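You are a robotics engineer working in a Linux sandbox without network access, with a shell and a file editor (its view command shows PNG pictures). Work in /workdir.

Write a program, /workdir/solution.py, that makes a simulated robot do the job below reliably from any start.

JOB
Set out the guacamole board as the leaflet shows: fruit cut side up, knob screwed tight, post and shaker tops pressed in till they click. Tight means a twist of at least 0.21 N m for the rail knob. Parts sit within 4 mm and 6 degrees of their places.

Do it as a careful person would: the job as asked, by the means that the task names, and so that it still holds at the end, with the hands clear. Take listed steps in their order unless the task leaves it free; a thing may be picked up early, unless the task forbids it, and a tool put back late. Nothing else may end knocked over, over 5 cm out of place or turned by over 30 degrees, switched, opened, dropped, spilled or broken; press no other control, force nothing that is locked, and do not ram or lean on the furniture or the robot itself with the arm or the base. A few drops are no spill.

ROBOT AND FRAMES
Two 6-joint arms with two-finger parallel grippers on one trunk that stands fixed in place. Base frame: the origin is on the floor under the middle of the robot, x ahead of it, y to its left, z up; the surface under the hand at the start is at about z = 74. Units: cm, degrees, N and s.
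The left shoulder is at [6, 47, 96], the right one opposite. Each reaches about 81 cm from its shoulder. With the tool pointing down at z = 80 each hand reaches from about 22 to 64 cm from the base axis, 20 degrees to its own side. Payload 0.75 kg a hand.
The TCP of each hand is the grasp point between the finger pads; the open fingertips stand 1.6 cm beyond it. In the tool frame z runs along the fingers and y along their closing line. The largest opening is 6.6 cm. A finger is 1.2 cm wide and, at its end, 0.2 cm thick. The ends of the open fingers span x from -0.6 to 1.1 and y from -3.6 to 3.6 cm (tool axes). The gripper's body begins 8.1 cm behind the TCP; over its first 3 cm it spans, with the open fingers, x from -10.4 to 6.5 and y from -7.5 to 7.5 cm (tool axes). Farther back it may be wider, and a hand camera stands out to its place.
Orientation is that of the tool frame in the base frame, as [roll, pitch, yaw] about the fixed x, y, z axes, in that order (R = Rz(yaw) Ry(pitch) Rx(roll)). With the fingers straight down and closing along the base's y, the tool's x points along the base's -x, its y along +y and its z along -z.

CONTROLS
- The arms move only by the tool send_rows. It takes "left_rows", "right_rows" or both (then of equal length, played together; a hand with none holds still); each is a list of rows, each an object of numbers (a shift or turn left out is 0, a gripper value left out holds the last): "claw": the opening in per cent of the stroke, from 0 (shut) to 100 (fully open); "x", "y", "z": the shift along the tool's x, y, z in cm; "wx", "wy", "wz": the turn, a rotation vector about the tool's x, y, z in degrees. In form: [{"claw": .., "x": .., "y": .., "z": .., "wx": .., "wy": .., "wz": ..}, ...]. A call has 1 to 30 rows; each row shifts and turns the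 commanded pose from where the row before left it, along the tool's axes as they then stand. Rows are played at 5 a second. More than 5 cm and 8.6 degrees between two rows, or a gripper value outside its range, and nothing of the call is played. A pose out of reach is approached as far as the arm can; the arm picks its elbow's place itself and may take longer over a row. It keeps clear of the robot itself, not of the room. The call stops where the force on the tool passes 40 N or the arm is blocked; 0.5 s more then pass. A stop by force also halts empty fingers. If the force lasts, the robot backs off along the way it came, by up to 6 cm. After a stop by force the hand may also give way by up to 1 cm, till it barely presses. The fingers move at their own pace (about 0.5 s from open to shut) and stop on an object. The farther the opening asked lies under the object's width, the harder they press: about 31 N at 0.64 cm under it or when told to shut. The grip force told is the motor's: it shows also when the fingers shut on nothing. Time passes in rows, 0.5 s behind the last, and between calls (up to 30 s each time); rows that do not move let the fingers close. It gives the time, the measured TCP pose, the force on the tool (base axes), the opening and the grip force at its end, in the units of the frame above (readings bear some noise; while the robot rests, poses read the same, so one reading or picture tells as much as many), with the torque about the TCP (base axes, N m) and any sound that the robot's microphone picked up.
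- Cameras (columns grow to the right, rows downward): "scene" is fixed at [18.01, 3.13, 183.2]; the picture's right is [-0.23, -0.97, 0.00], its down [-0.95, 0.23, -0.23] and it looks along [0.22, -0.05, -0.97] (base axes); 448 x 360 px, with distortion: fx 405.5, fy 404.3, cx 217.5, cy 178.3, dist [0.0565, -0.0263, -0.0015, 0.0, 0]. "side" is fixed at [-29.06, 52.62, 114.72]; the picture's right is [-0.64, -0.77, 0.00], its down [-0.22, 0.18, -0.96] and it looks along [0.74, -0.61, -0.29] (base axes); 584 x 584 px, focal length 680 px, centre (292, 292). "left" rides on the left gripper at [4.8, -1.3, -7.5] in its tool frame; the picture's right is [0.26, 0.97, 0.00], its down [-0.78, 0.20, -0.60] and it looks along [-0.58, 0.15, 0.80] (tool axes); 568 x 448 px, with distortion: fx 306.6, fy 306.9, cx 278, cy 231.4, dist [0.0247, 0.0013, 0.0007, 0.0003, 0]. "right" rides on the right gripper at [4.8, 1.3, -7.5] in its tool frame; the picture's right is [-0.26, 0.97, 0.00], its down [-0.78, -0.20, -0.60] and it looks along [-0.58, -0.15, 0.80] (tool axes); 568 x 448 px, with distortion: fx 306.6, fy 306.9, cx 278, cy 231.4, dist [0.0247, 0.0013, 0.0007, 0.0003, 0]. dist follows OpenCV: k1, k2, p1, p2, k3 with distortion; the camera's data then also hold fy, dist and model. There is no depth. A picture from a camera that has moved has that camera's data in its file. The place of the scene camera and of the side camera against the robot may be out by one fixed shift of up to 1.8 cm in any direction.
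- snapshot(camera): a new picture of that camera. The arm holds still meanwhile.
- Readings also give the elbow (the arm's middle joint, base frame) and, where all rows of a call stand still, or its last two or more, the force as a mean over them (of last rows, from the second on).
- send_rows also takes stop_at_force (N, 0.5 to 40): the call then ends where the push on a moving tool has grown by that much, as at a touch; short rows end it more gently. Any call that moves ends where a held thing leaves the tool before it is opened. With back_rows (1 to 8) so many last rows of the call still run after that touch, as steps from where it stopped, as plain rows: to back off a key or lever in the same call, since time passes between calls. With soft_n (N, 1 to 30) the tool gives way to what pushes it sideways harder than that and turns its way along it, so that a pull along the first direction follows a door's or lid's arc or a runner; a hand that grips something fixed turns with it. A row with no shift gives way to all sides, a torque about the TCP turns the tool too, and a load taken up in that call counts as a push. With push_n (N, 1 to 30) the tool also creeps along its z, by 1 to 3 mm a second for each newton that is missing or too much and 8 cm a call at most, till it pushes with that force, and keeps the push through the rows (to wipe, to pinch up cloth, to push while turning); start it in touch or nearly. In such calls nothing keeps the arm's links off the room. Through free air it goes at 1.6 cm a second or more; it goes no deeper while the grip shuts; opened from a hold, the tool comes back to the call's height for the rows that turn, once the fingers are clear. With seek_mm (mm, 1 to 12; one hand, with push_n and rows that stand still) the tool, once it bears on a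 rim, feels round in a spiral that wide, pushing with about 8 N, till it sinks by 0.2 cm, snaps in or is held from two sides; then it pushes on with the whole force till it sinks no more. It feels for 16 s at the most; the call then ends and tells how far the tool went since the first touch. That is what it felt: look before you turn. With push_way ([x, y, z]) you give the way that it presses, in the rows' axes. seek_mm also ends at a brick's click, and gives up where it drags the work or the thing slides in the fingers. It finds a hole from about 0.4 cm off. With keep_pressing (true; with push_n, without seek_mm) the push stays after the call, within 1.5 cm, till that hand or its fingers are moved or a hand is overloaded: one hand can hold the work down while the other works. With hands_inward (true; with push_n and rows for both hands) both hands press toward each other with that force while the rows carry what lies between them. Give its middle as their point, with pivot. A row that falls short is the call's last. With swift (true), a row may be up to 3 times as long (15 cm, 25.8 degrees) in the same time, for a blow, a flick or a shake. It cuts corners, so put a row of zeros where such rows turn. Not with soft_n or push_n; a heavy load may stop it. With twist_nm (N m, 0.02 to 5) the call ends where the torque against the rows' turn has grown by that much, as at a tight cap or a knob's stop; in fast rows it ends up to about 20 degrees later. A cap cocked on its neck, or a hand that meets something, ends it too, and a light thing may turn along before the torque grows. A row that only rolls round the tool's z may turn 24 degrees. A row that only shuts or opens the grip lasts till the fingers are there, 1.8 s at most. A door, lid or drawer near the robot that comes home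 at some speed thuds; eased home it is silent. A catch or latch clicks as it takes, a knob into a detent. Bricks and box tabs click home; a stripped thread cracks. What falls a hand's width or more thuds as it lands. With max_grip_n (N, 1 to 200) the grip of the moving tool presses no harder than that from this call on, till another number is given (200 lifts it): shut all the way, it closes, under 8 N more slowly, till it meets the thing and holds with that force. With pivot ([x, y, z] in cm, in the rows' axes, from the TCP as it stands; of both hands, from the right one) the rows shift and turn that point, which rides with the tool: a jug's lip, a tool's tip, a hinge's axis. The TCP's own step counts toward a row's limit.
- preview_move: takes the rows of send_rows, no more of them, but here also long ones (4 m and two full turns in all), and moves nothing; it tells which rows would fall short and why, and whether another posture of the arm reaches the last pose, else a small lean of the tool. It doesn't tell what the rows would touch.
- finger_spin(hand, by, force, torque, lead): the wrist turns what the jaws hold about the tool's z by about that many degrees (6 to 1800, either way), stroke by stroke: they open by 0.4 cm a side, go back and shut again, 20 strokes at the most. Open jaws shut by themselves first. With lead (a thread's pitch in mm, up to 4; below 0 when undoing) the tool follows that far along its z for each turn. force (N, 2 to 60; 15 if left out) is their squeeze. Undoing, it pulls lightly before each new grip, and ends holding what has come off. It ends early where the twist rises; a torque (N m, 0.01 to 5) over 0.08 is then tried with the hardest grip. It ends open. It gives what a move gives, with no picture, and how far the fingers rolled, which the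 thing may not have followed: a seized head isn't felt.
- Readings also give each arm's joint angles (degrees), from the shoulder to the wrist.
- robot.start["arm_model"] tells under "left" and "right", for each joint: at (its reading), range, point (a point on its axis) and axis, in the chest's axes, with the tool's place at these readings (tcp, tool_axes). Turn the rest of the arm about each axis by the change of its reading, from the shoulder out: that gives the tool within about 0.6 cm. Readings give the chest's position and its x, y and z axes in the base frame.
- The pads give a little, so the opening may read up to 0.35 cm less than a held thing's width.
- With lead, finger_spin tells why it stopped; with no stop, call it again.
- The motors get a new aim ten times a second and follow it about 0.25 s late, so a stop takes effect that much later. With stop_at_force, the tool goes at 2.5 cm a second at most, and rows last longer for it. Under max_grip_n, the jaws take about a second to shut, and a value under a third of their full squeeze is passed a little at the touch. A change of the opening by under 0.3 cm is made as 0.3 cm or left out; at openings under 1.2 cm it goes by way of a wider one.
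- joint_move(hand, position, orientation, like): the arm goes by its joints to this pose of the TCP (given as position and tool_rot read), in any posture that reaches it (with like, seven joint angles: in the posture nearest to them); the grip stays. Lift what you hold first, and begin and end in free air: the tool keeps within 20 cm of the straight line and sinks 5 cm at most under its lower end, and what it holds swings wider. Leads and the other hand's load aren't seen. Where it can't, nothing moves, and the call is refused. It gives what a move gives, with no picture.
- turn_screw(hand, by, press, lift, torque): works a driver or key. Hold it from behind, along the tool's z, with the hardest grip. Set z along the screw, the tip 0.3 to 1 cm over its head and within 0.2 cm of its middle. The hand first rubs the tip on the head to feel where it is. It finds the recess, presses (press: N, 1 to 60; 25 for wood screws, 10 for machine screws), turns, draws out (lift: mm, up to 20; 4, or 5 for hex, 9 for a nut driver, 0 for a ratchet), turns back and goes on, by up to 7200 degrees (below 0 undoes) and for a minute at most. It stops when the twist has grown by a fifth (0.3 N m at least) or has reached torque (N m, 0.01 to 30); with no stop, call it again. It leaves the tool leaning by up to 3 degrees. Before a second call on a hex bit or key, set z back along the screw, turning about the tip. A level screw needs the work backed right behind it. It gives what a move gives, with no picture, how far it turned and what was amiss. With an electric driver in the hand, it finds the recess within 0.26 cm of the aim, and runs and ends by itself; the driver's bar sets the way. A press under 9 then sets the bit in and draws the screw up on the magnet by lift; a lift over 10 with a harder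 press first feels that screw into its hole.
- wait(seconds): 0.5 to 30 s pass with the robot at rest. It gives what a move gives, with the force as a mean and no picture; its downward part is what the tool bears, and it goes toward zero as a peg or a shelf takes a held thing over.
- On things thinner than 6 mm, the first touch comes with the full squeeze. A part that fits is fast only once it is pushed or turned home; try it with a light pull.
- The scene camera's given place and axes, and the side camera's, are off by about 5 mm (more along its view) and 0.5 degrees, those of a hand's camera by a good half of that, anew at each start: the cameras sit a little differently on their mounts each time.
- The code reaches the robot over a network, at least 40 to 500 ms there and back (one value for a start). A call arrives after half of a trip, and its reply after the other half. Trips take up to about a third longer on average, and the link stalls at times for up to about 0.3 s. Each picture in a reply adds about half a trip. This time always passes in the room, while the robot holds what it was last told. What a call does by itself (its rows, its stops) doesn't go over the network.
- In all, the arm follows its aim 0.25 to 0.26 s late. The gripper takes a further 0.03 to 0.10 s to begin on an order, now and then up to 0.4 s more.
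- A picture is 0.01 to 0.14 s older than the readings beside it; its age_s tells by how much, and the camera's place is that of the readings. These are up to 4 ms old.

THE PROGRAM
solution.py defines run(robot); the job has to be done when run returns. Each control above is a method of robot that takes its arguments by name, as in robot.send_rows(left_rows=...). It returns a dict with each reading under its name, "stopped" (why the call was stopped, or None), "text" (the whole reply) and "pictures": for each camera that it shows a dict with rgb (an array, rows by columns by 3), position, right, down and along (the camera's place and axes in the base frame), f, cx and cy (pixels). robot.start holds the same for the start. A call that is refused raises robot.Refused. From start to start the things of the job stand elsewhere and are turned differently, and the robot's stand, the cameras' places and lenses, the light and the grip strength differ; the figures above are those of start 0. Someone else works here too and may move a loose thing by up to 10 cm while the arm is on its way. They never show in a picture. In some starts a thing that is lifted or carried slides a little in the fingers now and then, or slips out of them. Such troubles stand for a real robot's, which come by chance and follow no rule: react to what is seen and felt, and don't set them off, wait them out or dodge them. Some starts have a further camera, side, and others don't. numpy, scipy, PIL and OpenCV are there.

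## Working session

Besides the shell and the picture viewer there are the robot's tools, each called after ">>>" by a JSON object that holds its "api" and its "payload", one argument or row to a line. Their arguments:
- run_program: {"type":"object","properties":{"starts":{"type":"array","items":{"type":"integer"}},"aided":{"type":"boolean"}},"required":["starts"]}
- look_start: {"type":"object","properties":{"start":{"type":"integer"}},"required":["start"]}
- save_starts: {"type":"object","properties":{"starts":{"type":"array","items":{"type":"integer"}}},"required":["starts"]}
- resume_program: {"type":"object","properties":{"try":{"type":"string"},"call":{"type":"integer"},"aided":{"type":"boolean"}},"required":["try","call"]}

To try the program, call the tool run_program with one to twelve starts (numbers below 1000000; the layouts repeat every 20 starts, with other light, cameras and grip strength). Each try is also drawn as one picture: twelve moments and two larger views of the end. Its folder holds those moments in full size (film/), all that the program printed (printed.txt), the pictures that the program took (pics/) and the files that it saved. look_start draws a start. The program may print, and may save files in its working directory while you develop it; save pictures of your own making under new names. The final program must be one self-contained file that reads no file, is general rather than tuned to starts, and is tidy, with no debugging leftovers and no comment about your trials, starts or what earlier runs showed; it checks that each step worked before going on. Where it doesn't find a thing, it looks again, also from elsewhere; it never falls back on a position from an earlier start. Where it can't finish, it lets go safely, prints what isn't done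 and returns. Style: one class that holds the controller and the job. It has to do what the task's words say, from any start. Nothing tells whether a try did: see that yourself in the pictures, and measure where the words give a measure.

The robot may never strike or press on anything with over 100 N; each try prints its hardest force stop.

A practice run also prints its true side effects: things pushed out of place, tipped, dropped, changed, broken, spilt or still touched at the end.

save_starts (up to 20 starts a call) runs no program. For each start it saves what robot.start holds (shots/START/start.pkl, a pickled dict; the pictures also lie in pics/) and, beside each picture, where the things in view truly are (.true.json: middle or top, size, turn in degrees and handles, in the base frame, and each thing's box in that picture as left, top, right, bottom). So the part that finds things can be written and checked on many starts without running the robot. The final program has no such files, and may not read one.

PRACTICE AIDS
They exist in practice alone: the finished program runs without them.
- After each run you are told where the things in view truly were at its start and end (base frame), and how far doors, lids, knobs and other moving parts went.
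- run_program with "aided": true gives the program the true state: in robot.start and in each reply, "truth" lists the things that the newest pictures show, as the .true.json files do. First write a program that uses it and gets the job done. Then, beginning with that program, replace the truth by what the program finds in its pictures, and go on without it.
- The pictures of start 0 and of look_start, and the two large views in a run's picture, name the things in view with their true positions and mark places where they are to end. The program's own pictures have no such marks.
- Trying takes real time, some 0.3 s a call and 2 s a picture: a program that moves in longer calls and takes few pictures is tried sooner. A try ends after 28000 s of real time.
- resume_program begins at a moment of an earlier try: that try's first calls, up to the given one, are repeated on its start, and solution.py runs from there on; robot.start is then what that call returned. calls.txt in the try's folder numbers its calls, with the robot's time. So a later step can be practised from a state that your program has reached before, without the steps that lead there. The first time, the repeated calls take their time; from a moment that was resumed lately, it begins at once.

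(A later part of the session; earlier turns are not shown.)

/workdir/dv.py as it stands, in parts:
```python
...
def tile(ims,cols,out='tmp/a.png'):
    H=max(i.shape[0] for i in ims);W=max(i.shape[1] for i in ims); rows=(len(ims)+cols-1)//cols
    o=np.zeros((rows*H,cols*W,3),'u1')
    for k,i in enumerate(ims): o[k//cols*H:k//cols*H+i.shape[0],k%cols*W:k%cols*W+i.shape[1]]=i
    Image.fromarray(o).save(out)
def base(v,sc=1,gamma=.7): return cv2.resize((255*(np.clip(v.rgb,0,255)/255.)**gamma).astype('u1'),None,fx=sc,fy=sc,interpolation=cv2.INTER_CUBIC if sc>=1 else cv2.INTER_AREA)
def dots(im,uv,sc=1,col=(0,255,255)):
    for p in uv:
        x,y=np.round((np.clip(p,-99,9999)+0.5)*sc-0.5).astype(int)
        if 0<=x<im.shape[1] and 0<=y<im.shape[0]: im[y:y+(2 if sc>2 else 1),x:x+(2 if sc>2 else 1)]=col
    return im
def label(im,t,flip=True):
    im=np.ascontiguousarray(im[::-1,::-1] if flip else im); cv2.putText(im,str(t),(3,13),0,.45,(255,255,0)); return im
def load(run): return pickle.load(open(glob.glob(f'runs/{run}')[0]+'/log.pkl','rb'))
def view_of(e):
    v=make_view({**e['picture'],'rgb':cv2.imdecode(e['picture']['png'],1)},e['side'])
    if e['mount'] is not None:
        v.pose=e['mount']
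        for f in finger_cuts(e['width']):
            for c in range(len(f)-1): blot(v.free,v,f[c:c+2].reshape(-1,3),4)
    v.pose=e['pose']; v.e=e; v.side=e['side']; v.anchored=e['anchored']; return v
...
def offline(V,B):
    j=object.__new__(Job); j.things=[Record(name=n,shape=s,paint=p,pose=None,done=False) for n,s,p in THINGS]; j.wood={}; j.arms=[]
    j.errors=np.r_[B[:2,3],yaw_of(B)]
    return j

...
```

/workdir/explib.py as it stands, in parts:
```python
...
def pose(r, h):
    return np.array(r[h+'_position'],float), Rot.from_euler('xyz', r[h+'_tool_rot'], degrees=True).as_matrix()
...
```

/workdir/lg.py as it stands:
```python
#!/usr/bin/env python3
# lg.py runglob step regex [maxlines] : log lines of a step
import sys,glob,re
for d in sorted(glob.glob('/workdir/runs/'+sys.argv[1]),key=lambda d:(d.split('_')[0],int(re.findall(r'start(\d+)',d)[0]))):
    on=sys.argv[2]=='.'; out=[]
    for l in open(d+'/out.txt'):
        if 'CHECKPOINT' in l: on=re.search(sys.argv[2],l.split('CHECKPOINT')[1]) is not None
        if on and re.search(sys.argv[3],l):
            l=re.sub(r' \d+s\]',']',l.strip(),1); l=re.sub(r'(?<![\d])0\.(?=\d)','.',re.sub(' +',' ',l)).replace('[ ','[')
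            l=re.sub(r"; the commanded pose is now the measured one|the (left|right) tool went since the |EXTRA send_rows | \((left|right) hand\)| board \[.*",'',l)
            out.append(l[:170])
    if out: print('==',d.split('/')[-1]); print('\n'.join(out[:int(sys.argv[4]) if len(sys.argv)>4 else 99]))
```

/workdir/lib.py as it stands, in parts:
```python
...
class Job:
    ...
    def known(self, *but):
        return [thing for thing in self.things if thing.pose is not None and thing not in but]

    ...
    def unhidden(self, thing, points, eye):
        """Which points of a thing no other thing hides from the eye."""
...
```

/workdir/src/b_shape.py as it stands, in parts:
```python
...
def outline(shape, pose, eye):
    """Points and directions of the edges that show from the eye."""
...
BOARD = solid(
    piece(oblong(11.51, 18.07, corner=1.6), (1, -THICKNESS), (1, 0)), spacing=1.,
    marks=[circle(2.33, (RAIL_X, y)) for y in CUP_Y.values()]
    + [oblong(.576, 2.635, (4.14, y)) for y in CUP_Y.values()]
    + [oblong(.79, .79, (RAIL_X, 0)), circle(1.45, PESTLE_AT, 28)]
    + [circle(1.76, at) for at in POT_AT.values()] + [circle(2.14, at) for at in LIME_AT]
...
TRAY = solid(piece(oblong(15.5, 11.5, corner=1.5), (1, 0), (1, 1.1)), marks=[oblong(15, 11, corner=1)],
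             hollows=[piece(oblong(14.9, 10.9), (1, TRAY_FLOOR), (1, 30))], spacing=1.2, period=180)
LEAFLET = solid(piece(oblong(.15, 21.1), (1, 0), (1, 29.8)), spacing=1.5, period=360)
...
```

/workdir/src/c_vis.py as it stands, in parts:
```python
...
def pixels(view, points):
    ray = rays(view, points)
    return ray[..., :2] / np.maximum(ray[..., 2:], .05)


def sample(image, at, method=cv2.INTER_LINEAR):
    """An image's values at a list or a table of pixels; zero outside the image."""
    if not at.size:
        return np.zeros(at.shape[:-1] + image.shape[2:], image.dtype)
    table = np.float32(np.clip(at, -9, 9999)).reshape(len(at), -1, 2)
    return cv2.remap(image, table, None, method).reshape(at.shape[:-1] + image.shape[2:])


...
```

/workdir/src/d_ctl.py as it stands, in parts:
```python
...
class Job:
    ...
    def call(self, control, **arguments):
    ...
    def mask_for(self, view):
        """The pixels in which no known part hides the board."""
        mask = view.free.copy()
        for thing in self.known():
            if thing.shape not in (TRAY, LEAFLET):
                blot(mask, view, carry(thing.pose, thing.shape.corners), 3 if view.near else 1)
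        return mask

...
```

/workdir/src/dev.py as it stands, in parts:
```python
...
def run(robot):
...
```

```bash
cd /workdir && sed -i 's/l.strip(),1)/l.strip(),count=1)/' lg.py && ./lg.py '014_start*0' post '.' | grep -v travel | awk -F'[][]' '$2>=49 || /==/' | cut -c1-110; cat > sv.py <<'E'
# ./py sv.py cols scale run:call[r][z] ...   (views with believed models overlaid; z = zoom centre)
from dv import *
cols=int(sys.argv[1]); sc0=float(sys.argv[2]); ims=[]
for c in sys.argv[3:]:
    if ':' in c: run,c=c.split(':'); L=load(run.replace('.','_start'))
    raw='r' in c; zoom='z' in c; c=int(c.rstrip('rz')); sc=sc0*(2 if zoom else 1)
    e=min(L['views'],key=lambda e:abs(e['call']-c)); v=view_of(e); im=base(v,sc,.55)
    if not raw:
        j=offline(None,e['board'])
        for t,d in zip(j.things,e['things']): t.pose=d['pose']
        for t in j.known():
            if t.shape in (TRAY,LEAFLET): continue
            p,_=outline(t.shape,t.pose,v.pose[:3,3]); p=p[j.unhidden(t,p,v.pose[:3,3])]; uv=pixels(v,p); dots(im,uv[sample(v.free,uv,0)>0],sc)
        uv=pixels(v,outline(BOARD,e['board'],v.pose[:3,3])[0]); dots(im,uv[sample(j.mask_for(v),uv,0)>0],sc,(255,0,255))
    if zoom: H,W=im.shape[:2]; im=im[H//10:H//10+H//2,W//4:W//4+W//2]
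    ims.append(label(im,f"{run}:{e['call']} {e['side']} {e['held']}",v.pose[2,1]>0))
tile(ims,cols)
E
./py sv.py 2 1.1 014.0:61 61z 014.10:58 58z
```

```text
== 014_start0
[49] innov [-.02 -.02 -.03 -.05 -0. -.04]
[49] view left True q .90 seen .47 sup 319.92 False
[49] SET post False .40 [-.43 .86 -.7 4.18 2.06 .49]
[49] TRUTH rail post [-4.73 6.64 2.85] foot -.05 yaw 137.00 tilt 0
[49] plan post 6.17 2
[49] LEG post right True lean 25.00
[52] innov [-.01 .06 -.01 .11 -.32 -.02]
[52] view right True q .83 seen .31 sup 194.09 False
[52] refind post .33 .23 [.32 .19 -0. -.09 -.41 -2.57]
[52] search post [(.61, .88), (.2, .82), (.17, .54)] [44.55 -1.52 76.34]
[53] plan post 6.17 2
[53] LEG post right True lean 25.00
[55] innov [.01 -.03 -.01 .08 -.14 -.02]
[55] view right True q .89 seen .34 sup 228.52 False
[55] refind post .67 .77 [-.03 -.04 .12 -1.17 .8 -.05]
[55] pick miss [-.12 -.09 -4.57 -.34 -.2 .17]
[57] innov [.01 0. -.04 .11 -.1 -.01]
[57] view right True q .82 seen .22 sup 131.51 False
[57] refind post .53 .62 [-.02 .02 -.13 -.69 .45 -.48]
[57] pick miss [-.03 .04 -.15 -.07 .03 -.17]
[59] closed 2.29 30.90 [0. -.12 .04 .05 -.1 -.35]
[61] grip .47 .72 [.04 .02 -.02 -.17 2.1 -.01]
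[61] innov [.04 .02 -.05 0. .02 -.11]
[61] view right True q .92 seen .22 sup 154.41 False
[61] line up [.15 .3 .25 -.17 -2.41 .33]
[62] settle [-.18 -.18] cmd [.3 -2.38 .03]
[63] settle [-.06 0. ] cmd [-.24 -2.06 -1.23]
[64] entered [.1 -.03 1.05 -.01 .12 -.37]
[65] {'first touch': [.08, -.02, -.04]}
[66] down [.32 .06 .87 1.22 -1.51 1.06]
[69] innov [.02 -.02 .01 .06 .06 .01]
[69] view right True q .91 seen .17 sup 115.23 False
[69] SET post True .14 [.93 .53 1.14 4.86 -7.66 .26]
[69] TRUTH rail post [4.7 .16 1.15] foot -.05 yaw 89.00 tilt 90
== 014_start10
[49] innov [.02 -.09 .01 -0. -.04 -.02]
[49] view left True q .93 seen .50 sup 357.75 False
[49] SET post False .72 [-.15 .43 .03 1.33 1.19 -.53]
[49] TRUTH rail post [-8.82 4.54 2.85] foot -.05 yaw 24.00 tilt 0
[49] plan post 5.61 2
[49] LEG post right True lean 15.00
[52] innov [-.04 .04 -.01 .09 -.13 .14]
[52] view right True q .90 seen .50 sup 360.68 False
[52] refind post .72 .73 [-.08 -.21 .08 -.67 .73 -.78]
[52] pick miss [.07 -.18 -4.26 .14 .06 -1.01]
[54] innov [-.01 -.02 .02 .14 .17 .05]
[54] view right True q .86 seen .36 sup 243.44 False
[54] refind post .64 .61 [.06 .03 -.15 -.35 .51 .16]
[54] pick miss [.19 .12 -.01 .39 -.48 .07]
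[56] closed 2.28 33.00 [-.26 -.11 -.22 -.25 -.09 .55]
[58] grip .62 .72 [.09 .03 -.01 -.08 2.18 .37]
[58] innov [.12 .06 .01 -.04 .02 .01]
[58] view right True q .94 seen .21 sup 146.91 False
[58] line up [.21 .31 .49 .52 -2.75 .52]
[59] settle [-.06 -.17] cmd [.35 -2.52 .2 ]
[60] settle [0. .05] cmd [-.24 -2.23 -1.28]
[61] entered [.25 .05 1.19 .02 -.18 -.26]
[62] {'first touch': [.14, -.08, -.05]}
[63] down [.62 .1 .8 .58 -1.34 -1.87]
[66] innov [.08 .01 .02 -.04 .14 .03]
[66] view right True q .92 seen .19 sup 130.52 False
[66] SET post True .19 [.35 -.37 .64 -4.95 3.2 5.02]
[66] TRUTH rail post [4.63 .08 1.15] foot -.05 yaw -2.00 tilt 90
```

View /workdir/tmp/a.png

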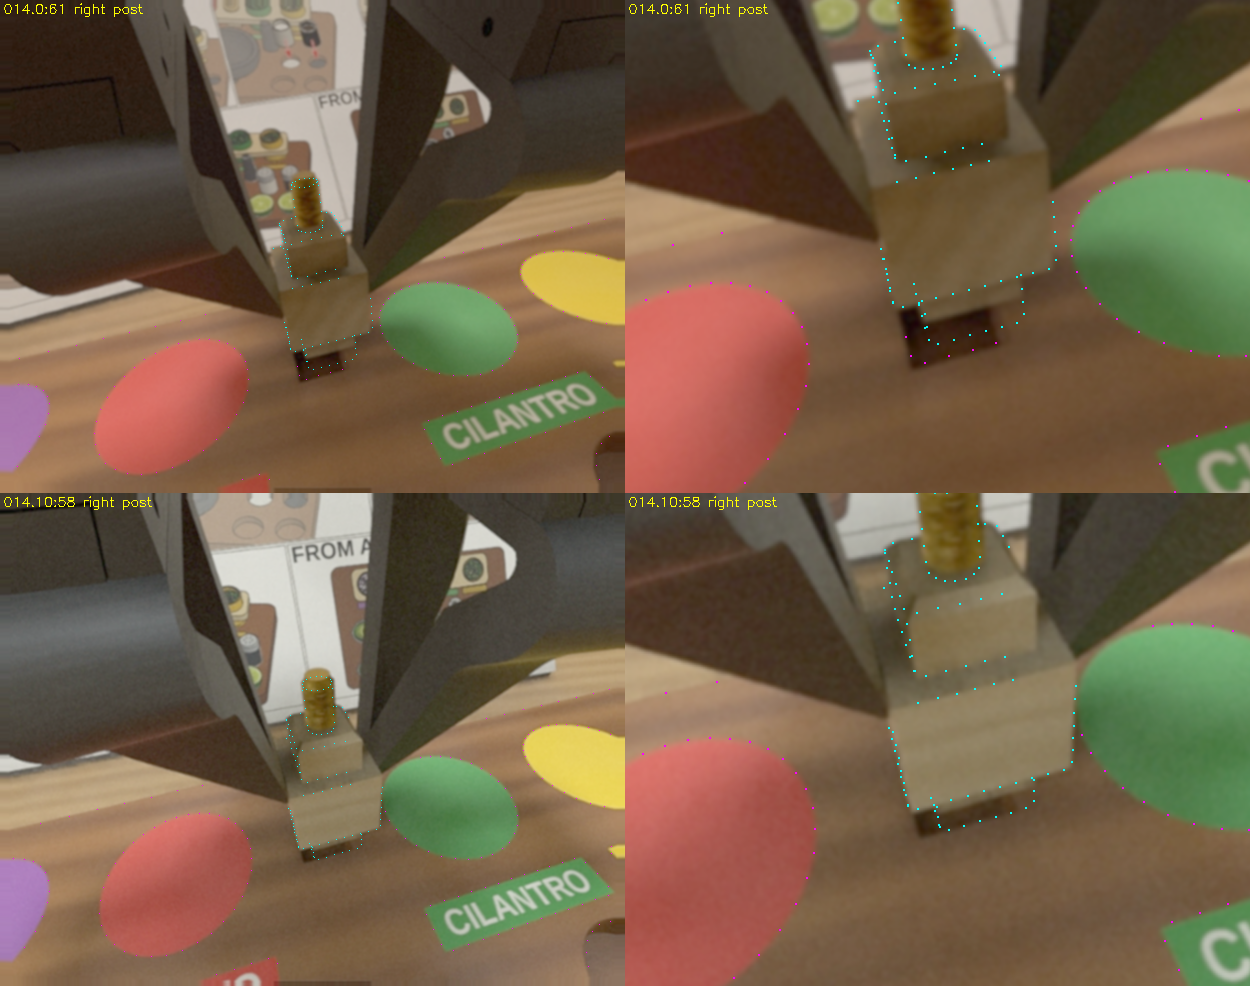

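```bash
cd /workdir && ./lg.py '014_start[1257]' 'rail' 'LEG|refind|search|plan|closed|entered|EXTRA|down|SET.*True|TRUTH' | cut -c1-150;  ./lg.py '014_start[257]' 'knob|screw' 'LEG|refind|search|line up|settle|STROKE|knob|turned|grip|EXTRA|down|SET.*True|TRUTH' 30 | cut -c1-130
```

```text
== 014_start1
[57] plan rail 6.18 2
[57] LEG rail right True lean 20.00
[60] refind rail .94 .95 [.1 .15 -.16 -.16 -.29 .08]
[61] {'right hand out of reach, approached as far as the arm can': "row 2 (row 2: the arm would meet the robot's body; short by .5 cm and .0 degrees)"
[63] refind rail .92 .96 [-0. 0. 0. -.14 -.26 -.02]
[64] {'right hand out of reach, approached as far as the arm can': "row 1 (row 1: the arm would meet the robot's body; short by 1.0 cm and 1.0 degrees
[66] closed .00 25.80 [-.04 -.04 -2.44 -.36 -.09 .64]
[68] plan rail 6.19 2
[68] LEG rail right True lean 20.00
[70] refind rail .94 .95 [.01 -.02 -.02 -.17 -.37 .05]
[71] {'right hand out of reach, approached as far as the arm can': "row 2 (row 2: the arm would meet the robot's body; short by .6 cm and .0 degrees)"
[73] refind rail .91 .97 [.01 .01 0. -.16 -.28 -.06]
[74] {'right hand out of reach, approached as far as the arm can': "row 1 (row 1: the arm would meet the robot's body; short by 1.1 cm and 1.0 degrees
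[76] closed .00 25.60 [.07 0. -2.47 -.06 -.06 -.05]
[78] plan rail 6.19 2
[78] LEG rail right True lean 20.00
[80] refind rail .93 .96 [.03 -.02 -.01 -.21 -.37 -.01]
[81] {'right hand out of reach, approached as far as the arm can': "row 3 (row 3: the arm would meet the robot's body; short by 1.4 cm and .0 degrees)
[83] refind rail .90 .97 [0. .01 .01 -.15 -.26 .01]
[84] {'right hand out of reach, approached as far as the arm can': "row 1 (row 1: the arm would meet the robot's body; short by 1.2 cm and 1.0 degrees
[86] closed .00 25.60 [-.06 -.07 -2.5 .31 .15 .22]
[88] plan rail 6.18 2
[88] LEG rail right True lean 20.00
[90] refind rail .94 .96 [.01 -.01 -.02 -.21 -.37 .01]
[91] {'right hand out of reach, approached as far as the arm can': "row 2 (row 2: the arm would meet the robot's body; short by .6 cm and .0 degrees)"
[93] refind rail .90 .97 [-.01 -0. .02 -.17 -.27 -.03]
[94] {'right hand out of reach, approached as far as the arm can': "row 1 (row 1: the arm would meet the robot's body; short by 1.1 cm and 1.0 degrees
[96] closed .00 26.00 [.06 .07 -2.44 .44 -.33 .13]
[98] plan rail 6.18 2
[98] LEG rail right True lean 20.00
[100] refind rail .95 .95 [.02 -.01 -.02 -.22 -.38 .01]
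[101] {'right hand out of reach, approached as far as the arm can': "row 2 (row 2: the arm would meet the robot's body; short by .6 cm and .0 degrees)
[103] refind rail .91 .96 [-.01 .01 .03 -.17 -.25 -.02]
[104] {'right hand out of reach, approached as far as the arm can': "row 1 (row 1: the arm would meet the robot's body; short by 1.1 cm and 1.0 degree
[106] closed .00 25.70 [.04 .02 -2.45 .16 -.16 -.08]
== 014_start2
[69] plan rail 9.97 2
[69] LEG rail right True lean 50.00
[71] refind rail .96 .93 [.01 .02 -.12 -.05 -.34 -.22]
[73] refind rail .77 .94 [.02 -.06 .15 -.28 -.32 .12]
[74] closed 5.23 33.10 [-.11 -.05 -.04 .23 .32 .14]
[79] entered [-.22 .03 1.1 .38 -.35 -.6 ]
[80] {'right hand out of reach, approached as far as the arm can': 'row 2 (row 2: joint 2 at its end (1 is at the shoulder); short by .0 cm and .0 deg
[81] down [-.03 .1 .04 .34 -1.84 1.24]
[84] SET rail True .93 [0. .05 -.06 -.1 -.27 1.14]
[84] TRUTH cup rail [7.8 -.1 2.95] foot 2.35 yaw 1.00 tilt 0
== 014_start5
[68] plan rail 6.52 2
[68] LEG rail right True lean 20.00
[70] refind rail .96 .95 [-.01 -.08 -.17 -.03 -.49 .05]
[72] refind rail .81 .90 [-.03 0. .06 .08 -.2 .1 ]
[73] closed 4.93 23.70 [-.04 .11 .07 .11 .1 -.1 ]
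[78] entered [.11 .14 .99 -.02 -1.48 .08]
[79] {'first touch': [-.11, -.11, -1.04], 'stopped in row 2': 'it sank and bears again, or is held from two sides'}
[80] down [-0. -.02 -.08 -.49 -1.77 .19]
[83] SET rail True .97 [.02 -.02 -.16 .03 -.61 .08]
[83] TRUTH cup rail [7.83 -.09 2.85] foot 2.25 yaw .00 tilt 0
== 014_start7
[74] plan rail 10.02 11
[74] LEG rail right True lean 50.00
[76] refind rail .96 .88 [-.11 -.09 -.18 -.03 -.45 -.31]
[78] refind rail .83 .95 [.07 -.02 -.11 -.12 -.62 .18]
[79] {'right hand out of reach, approached as far as the arm can': "row 1 (row 1: the arm would meet the robot's body; short by 1.1 cm and 1.0 degrees
[81] closed 4.96 32.10 [-.12 -.23 -.23 -.6 .2 .18]
[88] entered [.18 .11 1.45 -.23 -.63 -.13]
[89] {'first touch': [.24, -.04, -.9], 'stopped in row 2': 'it sank and bears again, or is held from two sides'}
[90] down [.54 .03 .58 -.43 -1.63 -.18]
[93] SET rail True .19 [.93 -.26 .36 -1.91 -2.81 .88]
[93] TRUTH cup rail [7.8 -.03 2.95] foot 2.35 yaw -1.00 tilt 0
== 014_start2
[85] CHECKPOINT knob
[85] plan knob 8.36 2
[85] LEG knob right True lean 45.00
[87] refind knob .68 .13 [-.05 -.3 -.06 -1.13 -.12 .17]
[89] refind knob .54 .15 [.04 -.01 -.06 -.37 -.68 -.63]
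[89] search knob [(.35, .44), (.34, .38), (.31, .53)] [41.02 27.82 74.56]
[90] plan knob 11.86 13
[90] LEG knob left True lean 55.00
[93] refind knob .11 .07 [-.14 .42 .22 -.36 .02 -.06]
[93] search knob [(.4, .47), (.4, .41), (.37, .22)] [35.33 13.62 75.38]
[94] plan knob 10.57 112
[94] LEG knob left True lean 55.00
[96] refind knob .04 .11 [.05 .4 -0. 2.15 -0. 1.2 ]
[96] search knob [(.82, .84)] [35.45 20.61 74.75]
[97] plan knob 8.36 2
[97] LEG knob right True lean 45.00
[100] refind knob .73 .22 [-.22 -.18 -.09 -.52 .71 .69]
[102] refind knob .60 .17 [.12 .1 -.08 -.12 -1.11 .84]
[103] {'right hand out of reach, approached as far as the arm can': 'row 1 (row 1: joint 2 at its end (1 is at the shoulder); shor
[107] grip .56 .84 [.07 .07 -.14 -.78 .55 .88]
[107] line up [.29 .36 .81 .43 -1.82 0. ]
[108] settle [-.02 -.19] cmd [.18 -2.58 -.17]
[109] settle [.02 -.07] cmd [.14 -2.68 -.83]
[110] down [.13 .31 .67 .32 -.25 -.47]
[113] SET knob True .20 [-.13 .03 -.13 -.31 1.76 -.48]
[113] TRUTH rail knob [14.12 8.33 -.85] foot -2.55 yaw -79.00 tilt 90
[114] STROKE right 70 lean 50.00
[117] knob .19 [7.9 0. 3.99]
[117] TRUTH rail knob [14.12 8.33 -.85] foot -2.55 yaw -79.00 tilt 90
[118] grip at [.04 .03 .2 .17 .03 -.24] .00 [-.04, .02, .03]
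== 014_start5
[84] CHECKPOINT knob
[84] plan knob 7.00 2
[84] LEG knob right True lean 35.00
[86] refind knob .68 .17 [-.11 -.29 -.09 -1.12 .85 -.32]
[88] refind knob .60 .23 [.03 .04 -.1 -.78 .54 -.35]
[92] grip .64 .82 [.04 .01 -.08 .03 .59 .19]
[92] line up [.07 .36 .26 .87 -.99 0. ]
[92] settle [.25 -.36] cmd [.03 -.8 .05]
[93] settle [.2 -.03] cmd [.22 -.83 -.91]
[94] settle [.03 -.01] cmd [.25 -.86 -.83]
[95] down [.18 .18 .63 -.41 .44 -.27]
[98] SET knob True .18 [-.32 .55 .34 4.26 8.48 -.37]
[98] TRUTH rail knob [13.58 8.39 -.85] foot -2.75 yaw -59.00 tilt 90
[99] STROKE right 100 lean 30.00
[102] knob .14 [7.8 -.08 4.85]
[102] TRUTH rail knob [13.58 8.39 -.85] foot -2.75 yaw -59.00 tilt 90
[103] grip at [.24 .15 .54 .16 -.88 -.31] .00 [.0, .0, -.02]
[104] turned 99.82 [.07 -.01 .19 .1 -.21 -0. ] .00 [.02, .05, .03] [-4.1, -2.6, .8]
[107] grip at [-.11 0. -.03 -.22 .3 -.27] .00 [-.01, -.03, -.02]
[108] turned 99.82 [-.01 -.01 .16 -.37 .02 -0. ] .00 [.05, .01, .0] [-3.2, -3.9, .3]
[111] knob .18 [7.64 -.19 4.92]
[111] TRUTH rail knob [13.58 8.39 -.85] foot -2.75 yaw -59.00 tilt 90
[112] grip at [-.08 -.14 .04 -.24 .12 -.39] .00 [.03, .01, -.01]
[113] turned 99.86 [-.02 .02 .24 -.11 -.05 0. ] .00 [.02, .03, .01] [-3.5, -3.5, 1.1]
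[116] grip at [-.06 -.1 -.04 -.14 .11 -.4 ] .00 [.02, .03, -.01]
[117] turned 100.16 [-.02 .01 .21 -.08 .04 -0. ] .00 [.0, .03, .0] [-3.6, -3.3, .3]
[120] knob .19 [7.54 -.34 5.06]
[120] TRUTH rail knob [13.58 8.39 -.85] foot -2.75 yaw -59.00 tilt 90
[121] grip at [-.03 -.09 .15 .02 -.08 -.39] .00 [.0, .06, .05]
[122] turned 100.01 [.02 -.02 .16 .1 -.2 0. ] .00 [-.07, .04, .03] [-3.8, -3.6, .2]
== 014_start7
[94] CHECKPOINT knob
[94] plan knob 8.87 2
[94] LEG knob right True lean 50.00
[96] refind knob .24 .16 [-.16 -.52 .28 -.32 .22 -.33]
[96] search knob [(.28, .42), (.25, .35), (.25, .4)] [26.18 35.16 74.15]
height = knob.pose[2, 3] - TABLE - THICKNESS
```

```bash
cd /workdir && ./lg.py '014_start[125]' 'cup' 'LEG|search|closed|grip|line up|EXTRA|down|SET.*True|TRUTH' | cut -c1-150
```

```text
== 014_start1
[276] LEG onion cup right True lean 35.00
[282] closed 4.34 12.40 [.11 -.09 0. .04 -.09 .41]
[284] grip .56 .81 [-0. -.03 .12 .1 1.4 -.24]
[284] line up [.71 -.14 .52 1.7 -1.3 -0. ]
[293] down [-.06 .17 -.03 -.69 .61 1.14]
[296] SET onion cup True .84 [-.3 .12 .09 -.14 1.2 2.42]
[296] TRUTH onion cup [7.8 11.22 2.55] foot -.05 yaw -47.00 tilt 0
[297] LEG tomato cup left True lean 20.00
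[300] search tomato cup [] []
[302] LEG cilantro cup left True lean 45.00
[306] search cilantro cup [(.64, .43), (.61, .38), (.27, .19)] [27.9 12.92 73.89]
[307] LEG cilantro cup right True lean 20.00
[310] search cilantro cup [(.73, .82)] [34.7 25.89 74.1 ]
[311] LEG cilantro cup left True lean 45.00
[314] search cilantro cup [(.71, .48), (.29, .57), (.27, .38)] [34.46 25.59 74.51]
[318] closed 4.29 11.70 [.02 .31 -.03 .27 .45 .08]
[320] grip .72 .73 [-.11 -.06 -.1 .26 2.86 -.45]
[320] line up [.31 -.12 .12 -2.85 -1.15 0. ]
[326] down [.02 -.21 .21 .41 .24 -.42]
[329] SET cilantro cup True .76 [-.09 -.22 .12 1.48 .64 -.34]
[329] TRUTH cilantro cup [7.91 -5.34 2.55] foot -.05 yaw 56.00 tilt 0
[330] LEG chili cup right True lean 10.00
[337] closed 4.34 12.80 [-.14 -.04 -.42 .19 .27 -.47]
[339] grip .71 .86 [.06 -0. .14 -.18 3.04 -.15]
[339] line up [.09 -.01 -.22 2.8 -1.36 -0. ]
[345] down [.16 .09 -.04 .01 .65 .62]
[348] SET chili cup True .75 [.14 -.02 .1 -2.26 -.17 .56]
[348] TRUTH chili cup [8.09 -10.67 2.55] foot -.05 yaw 121.00 tilt 0
== 014_start2
[264] LEG onion cup right False lean 5.00
[270] closed 4.29 12.40 [-.46 -.11 -.73 -.39 .8 .41]
[272] grip .73 .88 [-.05 -.03 .04 .67 1.34 .13]
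[272] line up [.24 -.01 .34 1.66 -.93 0. ]
[273] down [-.24 .01 .16 -1.71 1.05 -.18]
[276] TRUTH onion cup [-8.69 -3.47 2.55] foot -.05 yaw 18.00 tilt 0
[276] LEG onion cup left True lean 35.00
[281] search onion cup [(.65, .41), (.58, .47), (.55, .33)] [52.7 -16.5 76.6]
[282] LEG onion cup right False lean 5.00
[285] search onion cup [(.61, .5), (.44, .29), (.39, .5)] [46.69 -12.54 77.87]
[286] LEG onion cup right False lean -80.00
[288] search onion cup [(.59, .29), (.31, .38), (.25, .49)] [45.82 -7.74 76.63]
[289] LEG onion cup left True lean 35.00
[296] closed 4.28 13.50 [.14 .05 .28 -.44 -.02 -.14]
[298] grip .66 .82 [.03 -.03 .03 -.26 1.33 .02]
[298] line up [-.1 -.34 .31 -1.29 -1.08 -0. ]
[302] down [.81 -.22 2.06 -.39 -.04 .4 ]
[305] SET onion cup True .24 [.25 .99 -.65 6.3 -2.52 .19]
[305] TRUTH onion cup [7.31 11.91 3.25] foot -.35 yaw 7.00 tilt 61
[306] LEG tomato cup left True lean 45.00
[311] closed 4.32 11.60 [-.16 .22 -.01 .15 .15 1.41]
[313] grip .77 .83 [-.13 .01 .25 .79 1.72 .4 ]
[313] line up [.23 .11 .68 -1.45 -2.05 0. ]
[325] down [.54 -.22 1.54 .18 -.57 -1.12]
[328] SET tomato cup True .18 [-1.08 -.13 -.59 .4 6.83 -1.1 ]
[328] TRUTH tomato cup [7.83 4.8 4.25] foot 1.45 yaw 100.00 tilt 3
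[329] LEG cilantro cup left False lean .00
[334] closed 4.32 12.10 [-.1 .06 .14 .27 .27 .18]
[336] grip .79 .83 [-.05 .01 -.02 -.05 1.28 -.09]
[336] line up [.12 -.09 .05 -1.3 -.56 0. ]
[337] down [-.15 .08 .13 1.47 .71 -.18]
[340] TRUTH cilantro cup [-17.56 9.26 .25] foot -2.35 yaw -12.00 tilt 0
[340] LEG cilantro cup right True lean 35.00
[347] closed 4.34 12.20 [.04 .01 -.11 -.08 .08 1.75]
[349] grip .71 .78 [.21 .11 -.27 -.76 2.28 .74]
[349] line up [.07 .29 -.33 1.44 -1.83 0. ]
[359] down [.09 .06 .22 -.43 1.13 -.17]
[362] SET cilantro cup True .56 [.55 .28 -.06 .09 -.48 -.89]
[362] TRUTH cilantro cup [7.98 -4.61 2.65] foot -.05 yaw -43.00 tilt 0
[363] LEG chili cup right True lean 35.00
[369] closed 4.32 12.60 [.01 .05 .28 .21 -.23 -2.66]
[371] grip .71 .82 [-.05 .13 .1 -.7 1.58 .51]
[371] line up [.11 -.28 .09 .45 -1.91 -0. ]
[380] down [.46 .03 .25 -.33 1.95 -.33]
[383] SET chili cup True .77 [.22 -.2 .1 -2.5 1.35 -.11]
[383] TRUTH chili cup [8.22 -10.92 2.65] foot -.05 yaw 126.00 tilt 1
== 014_start5
[249] LEG onion cup right True lean 40.00
[255] closed 4.28 14.10 [.03 .02 -.16 -.18 .4 -1.51]
[257] grip .65 .81 [-.11 -.08 .16 1.44 .17 -.99]
[257] line up [.12 -.1 .36 1.52 .62 -0. ]
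[261] {'heard': 'pop'}
[262] {'heard': 'snap'}
[267] down [.52 .08 .35 -2.04 -.93 -.04]
[270] SET onion cup True .63 [-.23 -.63 .52 -7.2 4.6 -.67]
[270] TRUTH onion cup [8.07 10.87 2.75] foot -.05 yaw 255.00 tilt 4
[271] LEG tomato cup left True lean 50.00
[277] closed 4.28 13.90 [-.19 -.04 -.08 .18 .4 -.65]
[279] grip .75 .65 [.16 -.04 -.29 -.41 2.32 .04]
[279] line up [.34 -.56 .32 -3.1 -.3 -0. ]
[286] {'heard': 'pop'}
[287] {'heard': 'snap'}
[291] down [.92 .09 2.67 -1.67 -.66 1.7 ]
[294] SET tomato cup True .19 [-.49 -.19 -.54 -.57 .94 .45]
[294] TRUTH tomato cup [7.47 5.71 4.35] foot .35 yaw 261.00 tilt 48
[295] LEG cilantro cup right True lean 50.00
[302] closed 4.28 13.60 [.1 .04 -.06 .61 -.17 -1.58]
[304] grip .74 .70 [.05 .07 -.05 .34 .07 .5 ]
[304] line up [-.02 .26 .27 .51 -.27 0. ]
[310] {'heard': 'pop'}
[316] {'heard': 'snap'}
[316] down [.91 .32 2.15 2.1 -.64 -1.9 ]
[319] SET cilantro cup True .20 [-.7 .92 -.77 -1.79 -4.97 .32]
[319] TRUTH cilantro cup [8.28 -5.77 4.25] foot .55 yaw 70.00 tilt 62
[320] LEG chili cup right True lean 15.00
[326] closed 4.31 14.30 [.15 -.04 .02 -.28 -.2 -.96]
[328] grip .73 .79 [.26 .15 -.14 -.98 2.08 .28]
[328] line up [.31 .44 .03 .62 -2.63 -0. ]
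[338] {'heard': 'pop'}
[342] down [.63 .03 1.16 -.22 .07 .74]
[345] SET chili cup True .35 [.78 -.47 1.25 -4.63 1.81 .34]
[345] TRUTH chili cup [8.31 -10.86 2.75] foot -.05 yaw 102.00 tilt 4
```

```bash
cd /workdir && ./lg.py '014_start[25]' 'onion|tomato' 'line up|settle|EXTRA|down|view|innov' | tail -62 | cut -c1-110; ./py sv.py 3 .8 014.5:257 270 279 294 014.2:298 305 313 328 014.5:92
```

```text
[294] view left True q .93 seen .30 sup 261.30 False
[298] innov [.1 .1 -.07 .03 .4 -.05]
[298] view left True q .94 seen .21 sup 176.94 False
[298] line up [-.1 -.34 .31 -1.29 -1.08 -0. ]
[298] settle [-.33 -.2 ] cmd [-.22 -1.01 -.53]
[299] settle [.05 0. ] cmd [-.41 -1.39 -.39]
[301] settle [-.05 .12] cmd [-.12 .38 .17]
[302] down [.81 -.22 2.06 -.39 -.04 .4 ]
[305] view left False q .39 seen .21 sup 76.11 False
[308] innov [-.07 .04 -.01 -.07 -.08 .15]
[308] view left True q .75 seen .41 sup 287.22 False
[310] innov [-.07 .17 -.05 -.1 .01 .2 ]
[310] view left True q .77 seen .18 sup 115.05 False
[313] view left False q .34 seen .24 sup 71.29 False
[313] line up [.23 .11 .68 -1.45 -2.05 0. ]
[314] settle [.2 -.12] cmd [.08 -3.18 .14]
[315] settle [.01 .15] cmd [.13 -3.02 -.66]
[316] settle [-.06 .22] cmd [.08 -2.85 -.76]
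[317] settle [-.07 -.05] cmd [-.03 -2.74 -.45]
[319] settle [-.27 .02] cmd [-.64 -.34 -.94]
[320] settle [-.28 .09] cmd [-.81 -.46 -.8 ]
[321] settle [-.24 .11] cmd [-.98 -.5 -.71]
[322] settle [-.23 .1 ] cmd [-1.09 -.49 -.31]
[323] settle [-.22 .14] cmd [-1.16 -.54 -.06]
[325] down [.54 -.22 1.54 .18 -.57 -1.12]
[328] view left False q .40 seen .25 sup 91.09 False
== 014_start5
[251] view right False q .00 seen .00 sup .00 False
[253] view right False q .00 seen .00 sup .00 False
[257] innov [.07 .1 -.05 -.04 -.07 -.2 ]
[257] view right True q .80 seen .05 sup 40.82 False
[257] line up [.12 -.1 .36 1.52 .62 -0. ]
[257] settle [-.15 -.09] cmd [.17 -.44 -.8 ]
[258] settle [-.16 -.07] cmd [-.22 -1.02 -.56]
[259] settle [-.04 .08] cmd [-.3 -.99 -.8 ]
[261] {'heard': 'pop'}
[261] settle [.28 -.19] cmd [-0. -.61 -.91]
[262] {'heard': 'snap'}
[262] settle [.49 -.02] cmd [.41 -.95 -.93]
[263] settle [.49 .02] cmd [.7 -1.09 -.63]
[264] settle [.41 .03] cmd [.98 -1.02 -.82]
[265] settle [.33 .05] cmd [1.25 -1.09 -.66]
[267] down [.52 .08 .35 -2.04 -.93 -.04]
[270] view right False q .48 seen .02 sup 10.62 False
[274] view left False q .00 seen .00 sup .00 False
[276] view left False q .00 seen .00 sup .00 False
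[279] innov [-.11 .07 -.03 .04 -.37 .33]
[279] view left True q .63 seen .30 sup 158.56 False
[279] line up [.34 -.56 .32 -3.1 -.3 -0. ]
[280] settle [.13 -.22] cmd [.37 -1.49 .49]
[281] settle [.09 .16] cmd [.41 -1.5 -.66]
[282] settle [-0. .19] cmd [.46 -1.49 .38]
[283] settle [-.06 .04] cmd [.44 -1.54 .1 ]
[285] settle [-.2 .37] cmd [.06 .22 .32]
[286] {'heard': 'pop'}
[286] settle [-.29 .39] cmd [-.27 .43 .55]
[287] {'heard': 'snap'}
[287] settle [-.38 .31] cmd [-.6 .8 .51]
[288] settle [-.56 .14] cmd [-.93 1.05 1.01]
[289] settle [-.56 .12] cmd [-1.29 1.27 1.02]
[291] down [.92 .09 2.67 -1.67 -.66 1.7 ]
[294] view left False q .52 seen .33 sup 151.94 False
```

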